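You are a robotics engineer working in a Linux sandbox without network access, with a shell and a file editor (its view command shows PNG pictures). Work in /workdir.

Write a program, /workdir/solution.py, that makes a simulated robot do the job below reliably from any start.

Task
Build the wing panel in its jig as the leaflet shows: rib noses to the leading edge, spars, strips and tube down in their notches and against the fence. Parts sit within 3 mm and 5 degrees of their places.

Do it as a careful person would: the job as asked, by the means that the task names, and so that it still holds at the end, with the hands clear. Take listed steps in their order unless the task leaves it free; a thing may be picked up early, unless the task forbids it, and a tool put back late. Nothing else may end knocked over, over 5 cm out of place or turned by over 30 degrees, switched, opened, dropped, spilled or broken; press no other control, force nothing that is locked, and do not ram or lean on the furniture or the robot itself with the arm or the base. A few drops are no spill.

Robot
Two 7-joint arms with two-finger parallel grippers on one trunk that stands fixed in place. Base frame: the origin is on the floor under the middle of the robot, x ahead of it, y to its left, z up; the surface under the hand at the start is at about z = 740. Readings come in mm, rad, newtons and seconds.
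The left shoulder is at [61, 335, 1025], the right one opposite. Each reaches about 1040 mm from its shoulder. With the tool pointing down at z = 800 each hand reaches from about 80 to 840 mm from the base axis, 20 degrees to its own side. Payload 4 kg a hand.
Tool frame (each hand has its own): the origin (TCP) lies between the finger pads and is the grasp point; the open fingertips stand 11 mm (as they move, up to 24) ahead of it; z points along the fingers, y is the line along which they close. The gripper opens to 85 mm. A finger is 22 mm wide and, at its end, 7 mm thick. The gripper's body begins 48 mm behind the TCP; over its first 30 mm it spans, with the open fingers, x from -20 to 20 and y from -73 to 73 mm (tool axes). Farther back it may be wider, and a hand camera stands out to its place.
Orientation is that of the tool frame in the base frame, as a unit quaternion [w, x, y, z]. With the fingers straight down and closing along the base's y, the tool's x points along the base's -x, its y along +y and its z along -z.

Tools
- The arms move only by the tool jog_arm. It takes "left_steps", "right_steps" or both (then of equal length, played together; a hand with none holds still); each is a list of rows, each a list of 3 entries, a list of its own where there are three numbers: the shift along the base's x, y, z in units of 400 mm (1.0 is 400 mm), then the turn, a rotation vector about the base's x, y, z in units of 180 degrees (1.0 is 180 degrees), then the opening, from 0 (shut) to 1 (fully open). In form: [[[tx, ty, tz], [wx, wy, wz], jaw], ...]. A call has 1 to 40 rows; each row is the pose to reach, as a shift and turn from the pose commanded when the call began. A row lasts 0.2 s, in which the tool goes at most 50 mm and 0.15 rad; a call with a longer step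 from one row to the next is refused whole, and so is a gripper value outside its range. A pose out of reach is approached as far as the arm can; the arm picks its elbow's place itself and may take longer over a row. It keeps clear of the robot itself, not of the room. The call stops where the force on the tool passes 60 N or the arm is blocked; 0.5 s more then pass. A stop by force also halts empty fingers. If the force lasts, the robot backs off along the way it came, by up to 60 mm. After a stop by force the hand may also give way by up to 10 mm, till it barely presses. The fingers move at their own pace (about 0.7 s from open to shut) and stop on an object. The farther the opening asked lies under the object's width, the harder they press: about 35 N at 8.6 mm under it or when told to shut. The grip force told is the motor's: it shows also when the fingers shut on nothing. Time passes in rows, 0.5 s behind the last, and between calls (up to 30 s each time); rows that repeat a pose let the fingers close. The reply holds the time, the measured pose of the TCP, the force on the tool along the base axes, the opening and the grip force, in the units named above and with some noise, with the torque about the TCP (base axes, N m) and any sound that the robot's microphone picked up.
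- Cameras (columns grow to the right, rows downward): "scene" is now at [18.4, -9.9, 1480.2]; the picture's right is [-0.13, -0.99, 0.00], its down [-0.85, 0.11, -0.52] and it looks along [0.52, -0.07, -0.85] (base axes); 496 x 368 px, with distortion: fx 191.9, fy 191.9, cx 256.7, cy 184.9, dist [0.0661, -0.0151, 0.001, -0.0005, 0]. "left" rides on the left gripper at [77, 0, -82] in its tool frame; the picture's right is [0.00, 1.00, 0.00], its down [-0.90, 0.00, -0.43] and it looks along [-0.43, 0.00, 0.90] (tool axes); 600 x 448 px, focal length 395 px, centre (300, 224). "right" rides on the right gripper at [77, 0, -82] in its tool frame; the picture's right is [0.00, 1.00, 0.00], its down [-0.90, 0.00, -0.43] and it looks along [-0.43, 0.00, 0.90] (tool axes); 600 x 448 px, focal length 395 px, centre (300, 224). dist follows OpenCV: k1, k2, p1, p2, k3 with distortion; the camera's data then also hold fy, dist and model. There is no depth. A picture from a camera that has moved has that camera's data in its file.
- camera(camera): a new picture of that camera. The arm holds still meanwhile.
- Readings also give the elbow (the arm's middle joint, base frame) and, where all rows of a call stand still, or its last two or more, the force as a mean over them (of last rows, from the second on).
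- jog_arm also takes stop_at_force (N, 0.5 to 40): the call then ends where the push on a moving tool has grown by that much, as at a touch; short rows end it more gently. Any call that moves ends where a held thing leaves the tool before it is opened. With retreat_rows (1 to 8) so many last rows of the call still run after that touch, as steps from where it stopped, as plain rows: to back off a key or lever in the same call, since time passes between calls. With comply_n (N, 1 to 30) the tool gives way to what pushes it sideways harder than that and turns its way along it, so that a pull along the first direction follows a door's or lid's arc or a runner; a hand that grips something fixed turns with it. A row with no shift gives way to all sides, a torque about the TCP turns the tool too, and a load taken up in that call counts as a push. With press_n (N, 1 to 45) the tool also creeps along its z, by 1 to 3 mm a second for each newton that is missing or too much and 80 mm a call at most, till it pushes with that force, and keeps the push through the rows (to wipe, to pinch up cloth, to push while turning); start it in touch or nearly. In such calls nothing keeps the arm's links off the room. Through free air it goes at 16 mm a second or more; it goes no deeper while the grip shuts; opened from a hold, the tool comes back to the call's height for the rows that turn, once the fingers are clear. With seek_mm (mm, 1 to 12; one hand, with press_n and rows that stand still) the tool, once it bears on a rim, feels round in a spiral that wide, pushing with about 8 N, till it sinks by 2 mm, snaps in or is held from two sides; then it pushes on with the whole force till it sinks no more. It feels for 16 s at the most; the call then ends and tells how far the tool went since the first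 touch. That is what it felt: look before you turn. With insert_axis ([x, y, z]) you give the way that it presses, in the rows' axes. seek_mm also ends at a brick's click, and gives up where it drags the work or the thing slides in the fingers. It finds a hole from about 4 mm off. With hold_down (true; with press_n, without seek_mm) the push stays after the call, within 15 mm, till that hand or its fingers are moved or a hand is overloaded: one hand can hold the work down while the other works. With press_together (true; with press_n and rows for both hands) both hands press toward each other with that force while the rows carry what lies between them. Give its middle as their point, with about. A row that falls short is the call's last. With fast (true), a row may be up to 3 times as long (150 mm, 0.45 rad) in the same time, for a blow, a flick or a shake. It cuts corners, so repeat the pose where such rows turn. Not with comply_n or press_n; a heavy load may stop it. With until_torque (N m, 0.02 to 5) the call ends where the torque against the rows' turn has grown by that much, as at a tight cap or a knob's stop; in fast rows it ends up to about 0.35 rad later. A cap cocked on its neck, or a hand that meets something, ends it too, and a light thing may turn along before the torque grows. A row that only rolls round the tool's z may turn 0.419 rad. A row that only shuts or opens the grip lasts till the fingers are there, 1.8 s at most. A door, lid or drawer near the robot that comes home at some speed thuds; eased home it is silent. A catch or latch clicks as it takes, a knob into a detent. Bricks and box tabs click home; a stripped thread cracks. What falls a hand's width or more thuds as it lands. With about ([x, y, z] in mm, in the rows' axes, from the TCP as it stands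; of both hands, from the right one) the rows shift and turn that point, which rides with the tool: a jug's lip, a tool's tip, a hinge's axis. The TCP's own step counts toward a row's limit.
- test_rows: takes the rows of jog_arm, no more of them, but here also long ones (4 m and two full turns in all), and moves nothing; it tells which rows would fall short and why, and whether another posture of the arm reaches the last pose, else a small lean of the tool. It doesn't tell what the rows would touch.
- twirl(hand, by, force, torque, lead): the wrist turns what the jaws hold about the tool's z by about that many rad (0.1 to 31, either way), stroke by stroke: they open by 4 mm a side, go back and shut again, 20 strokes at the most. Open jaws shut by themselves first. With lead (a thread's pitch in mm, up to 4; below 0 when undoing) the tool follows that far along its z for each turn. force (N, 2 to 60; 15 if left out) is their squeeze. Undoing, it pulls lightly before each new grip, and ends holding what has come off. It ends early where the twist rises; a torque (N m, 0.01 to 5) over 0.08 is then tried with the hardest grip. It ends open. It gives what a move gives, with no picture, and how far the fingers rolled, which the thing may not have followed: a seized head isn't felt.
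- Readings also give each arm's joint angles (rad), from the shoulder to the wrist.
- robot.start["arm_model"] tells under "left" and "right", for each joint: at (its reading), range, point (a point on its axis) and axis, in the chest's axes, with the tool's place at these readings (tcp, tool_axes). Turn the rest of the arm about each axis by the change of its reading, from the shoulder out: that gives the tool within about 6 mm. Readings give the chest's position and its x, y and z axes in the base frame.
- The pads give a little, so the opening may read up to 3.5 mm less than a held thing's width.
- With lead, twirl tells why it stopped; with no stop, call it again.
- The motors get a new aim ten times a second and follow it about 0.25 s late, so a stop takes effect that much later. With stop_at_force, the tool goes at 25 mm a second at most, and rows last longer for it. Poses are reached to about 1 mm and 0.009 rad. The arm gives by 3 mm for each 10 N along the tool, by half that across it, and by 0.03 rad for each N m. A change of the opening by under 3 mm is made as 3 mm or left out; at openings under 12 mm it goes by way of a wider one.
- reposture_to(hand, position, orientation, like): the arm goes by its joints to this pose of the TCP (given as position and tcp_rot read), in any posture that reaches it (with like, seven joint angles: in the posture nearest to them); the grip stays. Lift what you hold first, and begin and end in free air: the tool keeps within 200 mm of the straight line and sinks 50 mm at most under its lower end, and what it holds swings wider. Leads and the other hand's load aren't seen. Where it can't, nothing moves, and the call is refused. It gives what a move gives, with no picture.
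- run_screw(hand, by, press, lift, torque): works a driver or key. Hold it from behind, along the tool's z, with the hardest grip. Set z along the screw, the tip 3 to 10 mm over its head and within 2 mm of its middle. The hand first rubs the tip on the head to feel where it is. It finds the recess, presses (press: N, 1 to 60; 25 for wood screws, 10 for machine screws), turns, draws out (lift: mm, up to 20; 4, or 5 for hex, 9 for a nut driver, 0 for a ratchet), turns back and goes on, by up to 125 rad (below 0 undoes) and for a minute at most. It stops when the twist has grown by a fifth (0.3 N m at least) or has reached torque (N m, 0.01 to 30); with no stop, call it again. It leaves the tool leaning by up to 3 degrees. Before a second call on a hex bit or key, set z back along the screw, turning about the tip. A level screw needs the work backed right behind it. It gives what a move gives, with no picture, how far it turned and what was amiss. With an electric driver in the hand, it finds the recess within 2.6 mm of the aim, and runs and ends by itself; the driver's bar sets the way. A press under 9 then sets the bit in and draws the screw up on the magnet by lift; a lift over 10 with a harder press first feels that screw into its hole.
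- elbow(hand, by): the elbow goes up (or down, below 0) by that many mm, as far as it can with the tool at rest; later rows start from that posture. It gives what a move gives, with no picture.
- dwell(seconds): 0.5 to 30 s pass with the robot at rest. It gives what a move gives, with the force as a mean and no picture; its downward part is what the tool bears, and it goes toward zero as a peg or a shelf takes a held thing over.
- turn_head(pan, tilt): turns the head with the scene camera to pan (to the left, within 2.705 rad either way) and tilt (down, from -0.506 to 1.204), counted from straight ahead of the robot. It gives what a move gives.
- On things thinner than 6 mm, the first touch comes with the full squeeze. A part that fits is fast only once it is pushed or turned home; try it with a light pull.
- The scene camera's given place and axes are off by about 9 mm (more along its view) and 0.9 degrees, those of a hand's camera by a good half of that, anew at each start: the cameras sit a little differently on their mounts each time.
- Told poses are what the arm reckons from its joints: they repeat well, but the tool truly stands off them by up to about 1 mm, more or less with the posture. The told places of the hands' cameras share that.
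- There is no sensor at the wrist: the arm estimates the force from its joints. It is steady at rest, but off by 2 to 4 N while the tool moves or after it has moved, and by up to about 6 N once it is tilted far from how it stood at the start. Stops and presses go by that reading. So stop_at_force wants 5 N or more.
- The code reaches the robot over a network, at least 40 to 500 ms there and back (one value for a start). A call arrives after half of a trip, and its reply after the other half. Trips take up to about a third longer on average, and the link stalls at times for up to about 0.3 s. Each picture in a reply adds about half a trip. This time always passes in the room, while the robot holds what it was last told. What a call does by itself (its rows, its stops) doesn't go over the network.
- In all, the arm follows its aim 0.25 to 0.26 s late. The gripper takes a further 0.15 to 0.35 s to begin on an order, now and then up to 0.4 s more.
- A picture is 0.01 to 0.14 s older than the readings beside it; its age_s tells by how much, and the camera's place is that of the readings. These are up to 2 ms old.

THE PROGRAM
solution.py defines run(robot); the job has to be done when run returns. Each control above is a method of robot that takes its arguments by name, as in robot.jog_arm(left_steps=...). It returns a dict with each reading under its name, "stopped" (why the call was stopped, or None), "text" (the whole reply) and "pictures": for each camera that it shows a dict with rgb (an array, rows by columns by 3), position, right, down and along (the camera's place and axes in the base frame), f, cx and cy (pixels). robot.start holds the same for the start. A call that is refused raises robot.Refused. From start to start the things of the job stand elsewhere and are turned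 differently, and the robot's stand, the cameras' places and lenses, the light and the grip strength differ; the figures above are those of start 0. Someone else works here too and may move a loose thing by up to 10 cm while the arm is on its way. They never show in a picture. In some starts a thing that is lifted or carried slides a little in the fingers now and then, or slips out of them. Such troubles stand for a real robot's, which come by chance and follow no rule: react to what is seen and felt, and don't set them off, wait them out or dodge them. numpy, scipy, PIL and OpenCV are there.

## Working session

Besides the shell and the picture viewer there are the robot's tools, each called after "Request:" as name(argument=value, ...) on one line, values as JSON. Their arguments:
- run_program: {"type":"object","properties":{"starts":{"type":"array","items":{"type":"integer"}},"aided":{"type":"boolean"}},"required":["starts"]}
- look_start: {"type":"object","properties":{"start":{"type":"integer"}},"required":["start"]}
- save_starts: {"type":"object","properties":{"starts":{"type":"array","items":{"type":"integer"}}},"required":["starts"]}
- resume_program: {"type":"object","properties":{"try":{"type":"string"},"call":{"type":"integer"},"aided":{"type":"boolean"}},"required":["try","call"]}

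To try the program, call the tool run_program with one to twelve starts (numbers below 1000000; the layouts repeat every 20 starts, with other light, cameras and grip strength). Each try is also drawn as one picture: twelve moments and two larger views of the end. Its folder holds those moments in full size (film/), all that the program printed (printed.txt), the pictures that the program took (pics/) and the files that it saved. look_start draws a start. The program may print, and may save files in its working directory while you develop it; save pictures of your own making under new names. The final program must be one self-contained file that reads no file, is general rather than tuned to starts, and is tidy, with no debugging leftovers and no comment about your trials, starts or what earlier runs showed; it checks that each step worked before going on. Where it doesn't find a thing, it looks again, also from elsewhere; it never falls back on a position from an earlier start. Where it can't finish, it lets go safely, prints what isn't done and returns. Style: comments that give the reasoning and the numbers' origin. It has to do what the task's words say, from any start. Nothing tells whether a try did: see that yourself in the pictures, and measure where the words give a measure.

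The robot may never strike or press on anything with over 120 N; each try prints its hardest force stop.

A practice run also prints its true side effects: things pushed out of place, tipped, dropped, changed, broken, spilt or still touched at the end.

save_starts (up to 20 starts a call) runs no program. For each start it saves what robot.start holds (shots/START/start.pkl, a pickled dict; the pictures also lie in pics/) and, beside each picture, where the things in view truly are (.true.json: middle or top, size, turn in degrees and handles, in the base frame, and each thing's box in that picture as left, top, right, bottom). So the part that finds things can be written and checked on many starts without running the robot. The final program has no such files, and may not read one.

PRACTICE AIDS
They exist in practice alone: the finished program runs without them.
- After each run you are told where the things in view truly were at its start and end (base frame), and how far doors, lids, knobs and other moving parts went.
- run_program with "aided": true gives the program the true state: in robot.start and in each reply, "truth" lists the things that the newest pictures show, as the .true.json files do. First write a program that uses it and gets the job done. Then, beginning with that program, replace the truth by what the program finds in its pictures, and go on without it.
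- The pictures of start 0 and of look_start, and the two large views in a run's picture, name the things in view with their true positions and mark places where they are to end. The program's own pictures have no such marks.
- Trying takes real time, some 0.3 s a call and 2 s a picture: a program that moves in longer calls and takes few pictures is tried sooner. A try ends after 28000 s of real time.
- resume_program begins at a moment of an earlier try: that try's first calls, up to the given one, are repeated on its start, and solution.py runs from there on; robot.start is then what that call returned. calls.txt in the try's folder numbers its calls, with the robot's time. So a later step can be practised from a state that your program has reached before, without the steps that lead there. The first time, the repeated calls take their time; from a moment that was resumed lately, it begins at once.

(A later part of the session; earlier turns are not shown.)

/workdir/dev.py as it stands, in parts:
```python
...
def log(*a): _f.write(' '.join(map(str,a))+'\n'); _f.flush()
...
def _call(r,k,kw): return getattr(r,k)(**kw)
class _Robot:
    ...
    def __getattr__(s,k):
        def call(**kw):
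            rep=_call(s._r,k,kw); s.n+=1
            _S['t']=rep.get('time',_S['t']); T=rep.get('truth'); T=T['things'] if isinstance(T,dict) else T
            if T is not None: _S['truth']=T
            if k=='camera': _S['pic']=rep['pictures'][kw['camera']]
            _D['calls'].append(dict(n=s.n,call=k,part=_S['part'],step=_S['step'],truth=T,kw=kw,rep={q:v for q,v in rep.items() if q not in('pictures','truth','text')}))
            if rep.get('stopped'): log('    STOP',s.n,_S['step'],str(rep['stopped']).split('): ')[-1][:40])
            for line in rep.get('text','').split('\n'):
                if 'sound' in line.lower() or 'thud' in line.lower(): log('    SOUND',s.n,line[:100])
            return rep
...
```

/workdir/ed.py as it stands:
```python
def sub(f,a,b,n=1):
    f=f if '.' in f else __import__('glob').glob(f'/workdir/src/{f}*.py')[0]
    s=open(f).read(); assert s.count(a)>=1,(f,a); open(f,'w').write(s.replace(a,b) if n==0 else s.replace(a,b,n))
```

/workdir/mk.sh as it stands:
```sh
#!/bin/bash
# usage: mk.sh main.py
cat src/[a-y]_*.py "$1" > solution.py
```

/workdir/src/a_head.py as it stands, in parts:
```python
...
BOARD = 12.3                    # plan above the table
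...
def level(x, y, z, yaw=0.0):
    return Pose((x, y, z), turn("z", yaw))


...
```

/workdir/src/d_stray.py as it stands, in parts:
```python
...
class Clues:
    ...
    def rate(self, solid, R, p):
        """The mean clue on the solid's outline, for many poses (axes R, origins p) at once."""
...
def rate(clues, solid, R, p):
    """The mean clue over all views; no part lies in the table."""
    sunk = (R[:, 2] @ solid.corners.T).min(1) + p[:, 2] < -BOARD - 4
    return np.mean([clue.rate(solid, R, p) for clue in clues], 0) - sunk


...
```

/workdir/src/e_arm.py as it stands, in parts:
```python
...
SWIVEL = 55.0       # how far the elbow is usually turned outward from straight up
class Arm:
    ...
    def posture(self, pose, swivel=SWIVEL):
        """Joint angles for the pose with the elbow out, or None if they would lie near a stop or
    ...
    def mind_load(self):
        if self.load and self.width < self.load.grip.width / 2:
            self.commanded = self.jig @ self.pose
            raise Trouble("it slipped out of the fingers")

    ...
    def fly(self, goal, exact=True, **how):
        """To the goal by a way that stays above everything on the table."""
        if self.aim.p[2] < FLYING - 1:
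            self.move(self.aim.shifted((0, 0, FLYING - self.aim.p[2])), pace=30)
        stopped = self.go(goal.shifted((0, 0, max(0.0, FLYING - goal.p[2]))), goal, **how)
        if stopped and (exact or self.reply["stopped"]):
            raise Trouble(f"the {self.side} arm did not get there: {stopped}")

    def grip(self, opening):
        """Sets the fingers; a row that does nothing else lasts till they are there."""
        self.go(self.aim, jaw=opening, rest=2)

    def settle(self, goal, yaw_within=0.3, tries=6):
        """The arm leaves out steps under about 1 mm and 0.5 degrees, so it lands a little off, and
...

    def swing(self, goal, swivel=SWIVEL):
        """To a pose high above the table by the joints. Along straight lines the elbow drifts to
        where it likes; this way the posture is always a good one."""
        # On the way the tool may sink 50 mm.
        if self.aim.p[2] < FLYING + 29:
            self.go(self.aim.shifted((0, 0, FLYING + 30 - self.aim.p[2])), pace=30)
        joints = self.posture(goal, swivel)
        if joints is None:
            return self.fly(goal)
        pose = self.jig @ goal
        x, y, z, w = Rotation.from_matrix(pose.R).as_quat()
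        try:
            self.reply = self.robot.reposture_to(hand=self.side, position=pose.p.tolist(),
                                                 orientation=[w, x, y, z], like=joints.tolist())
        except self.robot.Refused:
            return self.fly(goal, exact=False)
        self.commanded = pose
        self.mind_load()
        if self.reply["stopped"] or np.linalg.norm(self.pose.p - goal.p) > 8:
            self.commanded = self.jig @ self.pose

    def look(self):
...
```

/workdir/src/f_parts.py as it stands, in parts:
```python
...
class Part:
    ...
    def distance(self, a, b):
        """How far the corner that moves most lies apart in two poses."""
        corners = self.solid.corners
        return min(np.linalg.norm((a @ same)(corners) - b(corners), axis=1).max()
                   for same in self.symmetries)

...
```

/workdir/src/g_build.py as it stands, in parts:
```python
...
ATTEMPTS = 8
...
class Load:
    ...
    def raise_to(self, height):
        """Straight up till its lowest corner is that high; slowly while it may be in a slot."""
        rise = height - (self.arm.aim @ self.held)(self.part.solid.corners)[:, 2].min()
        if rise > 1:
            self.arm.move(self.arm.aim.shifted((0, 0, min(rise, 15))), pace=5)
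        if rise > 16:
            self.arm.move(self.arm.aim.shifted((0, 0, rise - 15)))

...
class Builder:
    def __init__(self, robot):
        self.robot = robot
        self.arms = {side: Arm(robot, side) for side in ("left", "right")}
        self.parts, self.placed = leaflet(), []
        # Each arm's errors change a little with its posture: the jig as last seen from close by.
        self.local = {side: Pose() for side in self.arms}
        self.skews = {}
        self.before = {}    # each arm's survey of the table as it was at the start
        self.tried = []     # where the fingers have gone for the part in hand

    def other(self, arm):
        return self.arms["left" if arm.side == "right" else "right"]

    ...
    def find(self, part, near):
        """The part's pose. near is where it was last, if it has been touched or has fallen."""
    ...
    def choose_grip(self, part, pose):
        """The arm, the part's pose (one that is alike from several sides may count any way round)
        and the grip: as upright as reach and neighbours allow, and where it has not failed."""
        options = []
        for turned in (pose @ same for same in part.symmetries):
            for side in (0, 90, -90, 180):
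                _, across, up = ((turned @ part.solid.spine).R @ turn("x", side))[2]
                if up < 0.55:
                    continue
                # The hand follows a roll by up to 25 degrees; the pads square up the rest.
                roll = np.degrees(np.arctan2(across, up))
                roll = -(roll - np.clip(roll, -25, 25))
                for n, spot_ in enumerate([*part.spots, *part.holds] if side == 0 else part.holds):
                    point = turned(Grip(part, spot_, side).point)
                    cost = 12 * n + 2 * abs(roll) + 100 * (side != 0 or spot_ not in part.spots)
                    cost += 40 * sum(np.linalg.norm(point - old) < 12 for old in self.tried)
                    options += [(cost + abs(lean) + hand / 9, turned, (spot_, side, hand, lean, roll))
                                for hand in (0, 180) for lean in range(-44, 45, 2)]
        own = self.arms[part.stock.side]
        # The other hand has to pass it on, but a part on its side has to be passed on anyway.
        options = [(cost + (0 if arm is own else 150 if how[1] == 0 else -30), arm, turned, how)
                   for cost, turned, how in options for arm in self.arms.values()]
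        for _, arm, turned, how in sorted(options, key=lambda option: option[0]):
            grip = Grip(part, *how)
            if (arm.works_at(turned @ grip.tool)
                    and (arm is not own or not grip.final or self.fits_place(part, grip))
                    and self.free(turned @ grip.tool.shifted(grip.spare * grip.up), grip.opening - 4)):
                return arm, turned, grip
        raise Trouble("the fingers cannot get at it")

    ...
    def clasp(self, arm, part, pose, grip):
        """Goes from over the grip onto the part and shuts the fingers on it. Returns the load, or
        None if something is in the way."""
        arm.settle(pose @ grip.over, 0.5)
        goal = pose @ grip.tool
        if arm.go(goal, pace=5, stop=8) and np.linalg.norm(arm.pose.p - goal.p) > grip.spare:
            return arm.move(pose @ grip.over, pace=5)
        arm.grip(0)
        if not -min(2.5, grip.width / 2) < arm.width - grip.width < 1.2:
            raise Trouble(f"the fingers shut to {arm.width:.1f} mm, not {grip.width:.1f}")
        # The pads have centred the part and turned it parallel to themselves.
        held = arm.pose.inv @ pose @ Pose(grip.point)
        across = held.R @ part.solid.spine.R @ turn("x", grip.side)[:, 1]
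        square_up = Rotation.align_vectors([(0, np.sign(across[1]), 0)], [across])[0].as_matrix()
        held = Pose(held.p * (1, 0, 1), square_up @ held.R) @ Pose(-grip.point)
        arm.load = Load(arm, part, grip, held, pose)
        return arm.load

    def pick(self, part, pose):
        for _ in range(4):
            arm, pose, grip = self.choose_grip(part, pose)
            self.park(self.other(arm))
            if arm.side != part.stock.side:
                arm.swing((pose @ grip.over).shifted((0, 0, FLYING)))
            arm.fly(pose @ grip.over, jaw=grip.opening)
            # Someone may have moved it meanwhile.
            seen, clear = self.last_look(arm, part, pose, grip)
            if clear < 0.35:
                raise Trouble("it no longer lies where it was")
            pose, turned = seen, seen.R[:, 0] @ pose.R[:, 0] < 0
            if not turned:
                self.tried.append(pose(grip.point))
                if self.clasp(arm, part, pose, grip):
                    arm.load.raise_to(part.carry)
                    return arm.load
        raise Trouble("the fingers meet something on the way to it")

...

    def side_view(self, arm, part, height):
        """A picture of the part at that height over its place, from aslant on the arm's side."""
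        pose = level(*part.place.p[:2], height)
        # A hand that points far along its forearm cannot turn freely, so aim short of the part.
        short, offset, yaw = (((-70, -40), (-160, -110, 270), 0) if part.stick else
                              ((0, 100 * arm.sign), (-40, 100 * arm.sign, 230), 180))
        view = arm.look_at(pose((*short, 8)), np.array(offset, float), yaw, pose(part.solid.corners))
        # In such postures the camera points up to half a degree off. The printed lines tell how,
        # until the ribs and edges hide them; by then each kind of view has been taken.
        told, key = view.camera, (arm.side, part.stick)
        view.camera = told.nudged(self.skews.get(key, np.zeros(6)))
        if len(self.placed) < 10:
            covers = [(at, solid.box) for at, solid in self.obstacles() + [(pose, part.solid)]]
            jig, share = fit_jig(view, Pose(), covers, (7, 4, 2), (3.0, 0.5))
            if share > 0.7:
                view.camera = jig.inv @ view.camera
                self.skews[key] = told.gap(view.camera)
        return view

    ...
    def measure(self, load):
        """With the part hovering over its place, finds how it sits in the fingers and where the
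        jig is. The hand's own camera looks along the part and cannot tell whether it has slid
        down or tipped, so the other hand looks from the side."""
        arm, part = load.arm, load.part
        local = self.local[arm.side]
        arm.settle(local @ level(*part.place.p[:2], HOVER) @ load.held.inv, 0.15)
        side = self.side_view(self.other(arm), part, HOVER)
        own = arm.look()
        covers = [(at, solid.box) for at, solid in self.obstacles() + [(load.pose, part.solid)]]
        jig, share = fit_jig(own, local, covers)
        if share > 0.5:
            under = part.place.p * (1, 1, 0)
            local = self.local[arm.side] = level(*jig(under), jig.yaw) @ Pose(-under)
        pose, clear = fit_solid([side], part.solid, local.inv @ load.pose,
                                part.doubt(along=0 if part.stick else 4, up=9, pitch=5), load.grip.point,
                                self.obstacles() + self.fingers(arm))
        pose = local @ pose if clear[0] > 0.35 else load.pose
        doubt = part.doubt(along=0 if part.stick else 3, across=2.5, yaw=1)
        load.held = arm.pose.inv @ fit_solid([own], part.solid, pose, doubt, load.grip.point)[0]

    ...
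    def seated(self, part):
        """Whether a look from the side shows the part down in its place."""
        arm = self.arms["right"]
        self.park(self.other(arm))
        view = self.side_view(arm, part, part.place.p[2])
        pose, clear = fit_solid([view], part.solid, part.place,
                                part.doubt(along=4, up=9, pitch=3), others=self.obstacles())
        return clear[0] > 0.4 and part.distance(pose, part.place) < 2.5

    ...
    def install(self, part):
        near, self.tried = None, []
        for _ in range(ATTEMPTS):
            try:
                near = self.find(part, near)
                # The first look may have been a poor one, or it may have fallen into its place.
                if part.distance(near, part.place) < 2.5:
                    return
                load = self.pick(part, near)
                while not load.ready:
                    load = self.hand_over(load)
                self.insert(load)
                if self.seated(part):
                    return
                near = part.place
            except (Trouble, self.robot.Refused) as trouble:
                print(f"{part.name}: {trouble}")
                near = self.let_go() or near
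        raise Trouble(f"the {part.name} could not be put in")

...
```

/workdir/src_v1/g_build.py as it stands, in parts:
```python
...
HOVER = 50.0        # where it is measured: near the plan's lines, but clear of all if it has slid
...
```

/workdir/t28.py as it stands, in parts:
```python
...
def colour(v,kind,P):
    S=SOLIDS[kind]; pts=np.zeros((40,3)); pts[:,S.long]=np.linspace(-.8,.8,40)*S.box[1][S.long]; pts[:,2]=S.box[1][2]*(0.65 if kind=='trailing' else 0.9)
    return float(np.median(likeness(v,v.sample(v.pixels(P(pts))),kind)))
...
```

View /workdir/v/a.png

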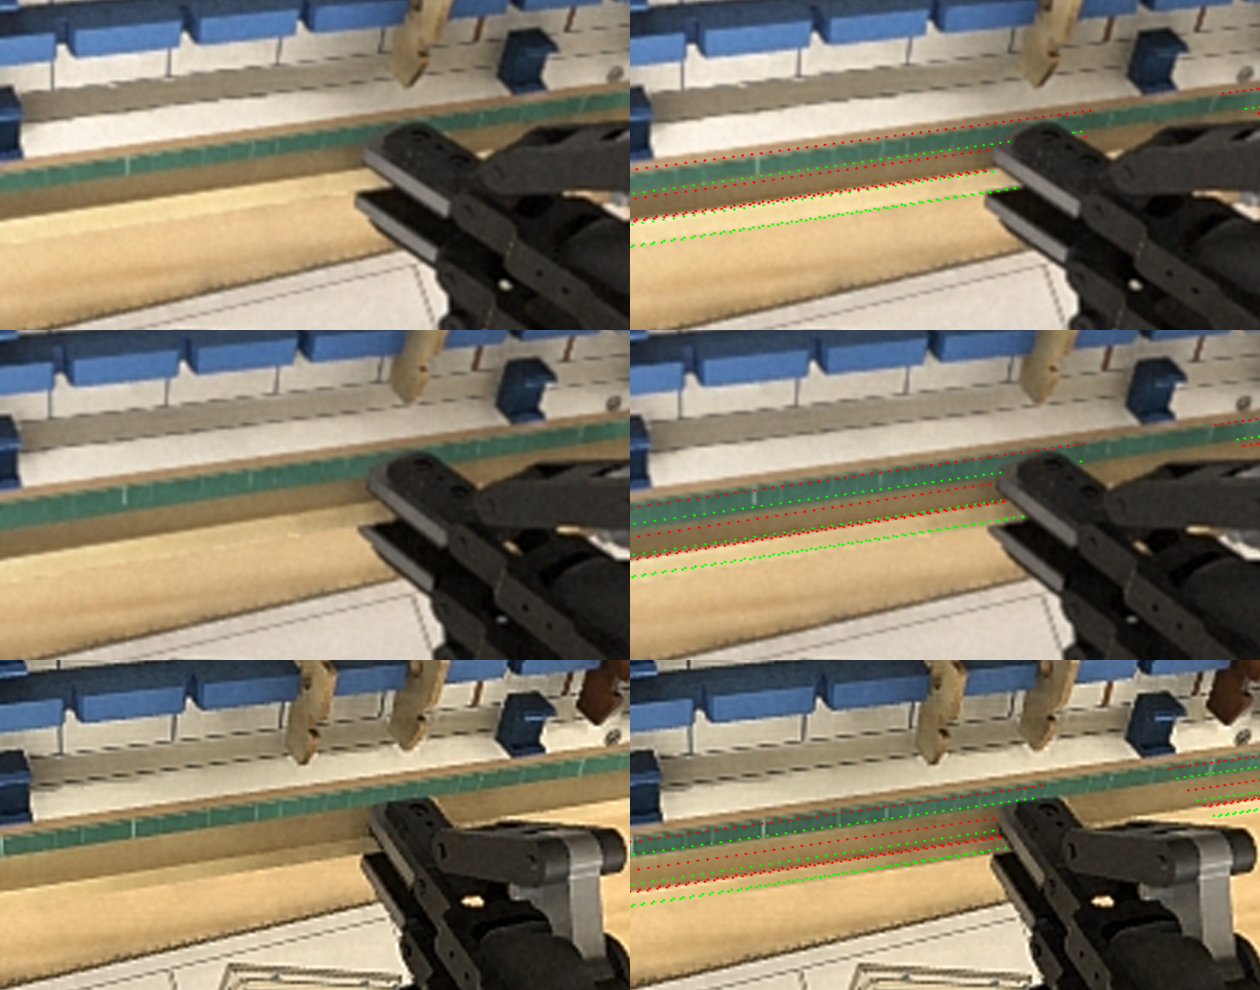

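```bash
cd /workdir && cat > p.py <<'E'
from ed import sub
sub('e_','''        joints = self.posture(goal, swivel)
        if joints is None:
            return self.fly(goal)
        pose = self.jig @ goal
        x, y, z, w = Rotation.from_matrix(pose.R).as_quat()
        try:
            self.reply = self.robot.reposture_to(hand=self.side, position=pose.p.tolist(),
                                                 orientation=[w, x, y, z], like=joints.tolist())
        except self.robot.Refused:
            return self.fly(goal, exact=False)
        self.commanded = pose
        self.mind_load()
        if self.reply["stopped"] or np.linalg.norm(self.pose.p - goal.p) > 8:
            self.commanded = self.jig @ self.pose
''','''        # A turn that is too wide for one swing can mostly be made by way of the waiting place.
        if not (self.reposture(goal, swivel)
                or self.reposture(self.home) and self.reposture(goal, swivel)):
            self.fly(goal, exact=False)
''')
sub('e_','''    def swing(self, goal, swivel=SWIVEL):''','''    def reposture(self, goal, swivel=SWIVEL):
        """Goes to the goal by the joints, if the robot can. Returns whether it set out."""
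        joints, pose = self.posture(goal, swivel), self.jig @ goal
        if joints is None:
            return False
        x, y, z, w = Rotation.from_matrix(pose.R).as_quat()
        try:
            self.reply = self.robot.reposture_to(hand=self.side, position=pose.p.tolist(),
                                                 orientation=[w, x, y, z], like=joints.tolist())
        except self.robot.Refused:
            return False
        there = not self.reply["stopped"] and np.linalg.norm(self.pose.p - goal.p) < 8
        self.commanded = pose if there else self.jig @ self.pose
        self.mind_load()
        return True

    def swing(self, goal, swivel=SWIVEL):''')
sub('d_stray','''    """The mean clue over all views; no part lies in the table."""
    sunk = (R[:, 2] @ solid.corners.T).min(1) + p[:, 2] < -BOARD - 4
    return np.mean([clue.rate(solid, R, p) for clue in clues], 0) - sunk
''','''    """The mean clue over all views. No part lies in the table, and one that falls so short a way
    seldom turns over."""
    sunk = (R[:, 2] @ solid.corners.T).min(1) + p[:, 2] < -BOARD - 4
    return (np.mean([clue.rate(solid, R, p) for clue in clues], 0) - sunk
            - 0.1 * np.maximum(-R[:, 2, 2], 0))
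''')
sub('g_','''arm.width - grip.width < 1.2:''','''arm.width - grip.width < 1.2 + grip.width / 20:''')
sub('g_','''        self.tried = []     # where the fingers have gone for the part in hand
''','''        self.tried = []     # which hand has gone where for the part in hand
''')
sub('g_','''for old in self.tried)''','''for _, old in self.tried)''')
sub('g_','''        options = [(cost + (0 if arm is own else 150 if how[1] == 0 else -30), arm, turned, how)
                   for cost, turned, how in options for arm in self.arms.values()]''','''        options = [(cost + (0 if arm is own else 150 if how[1] == 0 else -30)
                    + 15 * sum(arm is old for old, _ in self.tried), arm, turned, how)
                   for cost, turned, how in options for arm in self.arms.values()]''')
sub('g_','''            arm, pose, grip = self.choose_grip(part, pose)
''','''            arm, pose, grip = self.choose_grip(part, pose)
            self.tried.append((arm, pose(grip.point)))
''')
sub('g_','''            if not turned:
                self.tried.append(pose(grip.point))
                if self.clasp(arm, part, pose, grip):
                    arm.load.raise_to(part.carry)
                    return arm.load
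''','''            if not turned and self.clasp(arm, part, pose, grip):
                arm.load.raise_to(part.carry)
                return arm.load
''')
sub('g_','''    def side_view(self, arm, part, height):
        """A picture of the part at that height over its place, from aslant on the arm's side."""
        pose = level(*part.place.p[:2], height)
''','''    def side_view(self, arm, part, pose):
        """A picture of the part at that pose over the jig, from aslant on the arm's side."""
''')
sub('g_','''        arm.settle(local @ level(*part.place.p[:2], HOVER) @ load.held.inv, 0.15)
        side = self.side_view(self.other(arm), part, HOVER)
''','''        # Farther forward, it would be seen against the bare table, which has its colour.
        hover = level(min(part.place.p[0], 27), part.place.p[1], HOVER)
        arm.settle(local @ hover @ load.held.inv, 0.15)
        side = self.side_view(self.other(arm), part, hover)
''')
sub('g_','''            under = part.place.p * (1, 1, 0)
''','''            under = hover.p * (1, 1, 0)
''')
sub('g_','''        view = self.side_view(arm, part, part.place.p[2])''','''        view = self.side_view(arm, part, part.place)''')
sub('g_','''        for _ in range(ATTEMPTS):
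            try:
                near = self.find(part, near)
                # The first look may have been a poor one, or it may have fallen into its place.
                if part.distance(near, part.place) < 2.5:''','''        for attempt in range(ATTEMPTS):
            try:
                near = self.find(part, near)
                # The first look may have been a poor one, or it may have fallen into its place.
                # A hunt is up to 1.5 mm off, so one that stays near the limit gets the benefit.
                if part.distance(near, part.place) < 2.3 + 0.25 * attempt:''')
s=open('dev.py').read()
s=s.replace("            rep=_call(s._r,k,kw); s.n+=1\n","            try: rep=_call(s._r,k,kw); s.n+=1\n            except s.Refused as e: log('   REFUSED',s.n,_S['step'],k,str(e)[:130]); raise\n")
open('dev.py','w').write(s)
E
python p.py && grep -n "def lower" -A24 src/g_build.py && ./mk.sh dev.py && python -c "import solution" && cat ev.py
```

```text
447:    def lower(self, load):
448-        """Lowers the part into its place. Returns how far above its goal it stopped."""
449-        arm, part = load.arm, load.part
450-        local = self.local[arm.side]
451-        x, y, seat = part.place.p
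452-
453-        def at(z, aside=0.0):
454-            return local @ level(x + aside, y, z) @ load.held.inv
455-
456-        tips = load.held.inv([(-11, 0, FINGERTIP), (11, 0, FINGERTIP)])[:, 2].min()
457-        # The two edges pass the ribs' ends a little outboard, or they would tip the ribs out.
458-        aside = 1.6 * np.sign(x) if part.kind in ("leading", "trailing") else 0.0
459-        arm.settle(at(44, aside), 0.25 if part.rib else 0.12)
460-        stopped = None
461-        if aside:
462-            stopped = arm.go(at(17, aside), pace=3, stop=8)
463-            if not stopped:
464-                arm.move(at(16.5, aside / 8))
465-        # Go on till it is felt to sit, even if that is deeper than the pictures said.
466-        if not stopped:
467-            arm.go(at(max(seat - 10, part.floor - tips)), pace=2.5, stop=8)
468-        return (local.inv @ load.pose).p[2] - max(seat, part.floor - tips)
469-
470-    def insert(self, load):
471-        if load.part.stick:
from tl import *
import sys,re
def final(r):
    J=Pose(*[v for v in r.views if v['side']=='left'][-1]['jig']); T=[c['truth'] for c in r.calls if c['truth']]
    if not T: return 'no truth'
    T=max(T[-25:][::-1],key=len); bad=[]; worst=0
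    E={}
    for p in leaflet():
        c=p.place((p.solid.box[0]+p.solid.box[1])/2); C=[t for t in T if KIND.get(t['name'])==p.kind]
        if not C:
            if p.kind!='tip': bad.append(p.name+'?')
            continue
        t=min(C,key=lambda t:np.linalg.norm(J.inv(t['centre'])-c)); E[p.name]=(J.inv(t['centre'])-c,t,p)
    off=np.median([e[0] for e in E.values()],0)
    for n,(d,t,p) in E.items():
        d=d-off; y=wrap(t['yaw']+90-J.yaw); y=y if p.keyed else (y+90)%180-90
        if p.kind=='tip': continue
        if np.linalg.norm(d)>2.4 or abs(y)>2 or t['tilt']>2: bad.append(f"{n}{np.round(d,0)}y{y:.0f}t{t['tilt']}")
        else: worst=max(worst,np.linalg.norm(d))
    return f"worst {worst:.1f} "+('OK' if not bad else 'BAD '+' '.join(bad))
def events(r):
    out=[]; last={}
    for c in r.calls:
        rep=c['rep']
        if not c['truth'] or c['call']!='jog_arm' or not c['part']: continue
        p=PARTS[c['part']]; s=p.stock.side
        if c['step'] not in('pick','feel_fence','measure','insert','lower') or rep[s+'_gripper_force']<5: last.pop(s,None); continue
        w,x,y,z=rep[s+'_tcp_rot']; H=Pose(rep[s+'_position'],Rotation.from_quat((x,y,z,w)).as_matrix())
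        C=[t for t in c['truth'] if KIND.get(t['name'])==p.kind]
        if not C: continue
        t=min(C,key=lambda t:np.linalg.norm(H((0,0,20))-t['centre'])); rel=H.inv(t['centre'])
        if s in last and np.linalg.norm(rel-last[s])>2.2: out.append(f"{c['n']}:{c['part']}/{c['step']}{np.round(rel-last[s]).astype(int)}t{t['tilt']}w{rep[s+'_width']}")
        last[s]=rel
    return out
if __name__=='__main__':
  for r in runs(sys.argv[1]):
    L=open(f'runs/{r.name}/log.txt').read().split('\n')
    print(r.name,L[-2],final(r))
    e=events(r)
    if e: print('   slides',' '.join(e[:12]))
    for l in [l for l in L if re.match('PRINT|CRASH|.*SOUND|.* j7',l)][:int(sys.argv[2]) if len(sys.argv)>2 else 6]: print('   ',l[:150])
```

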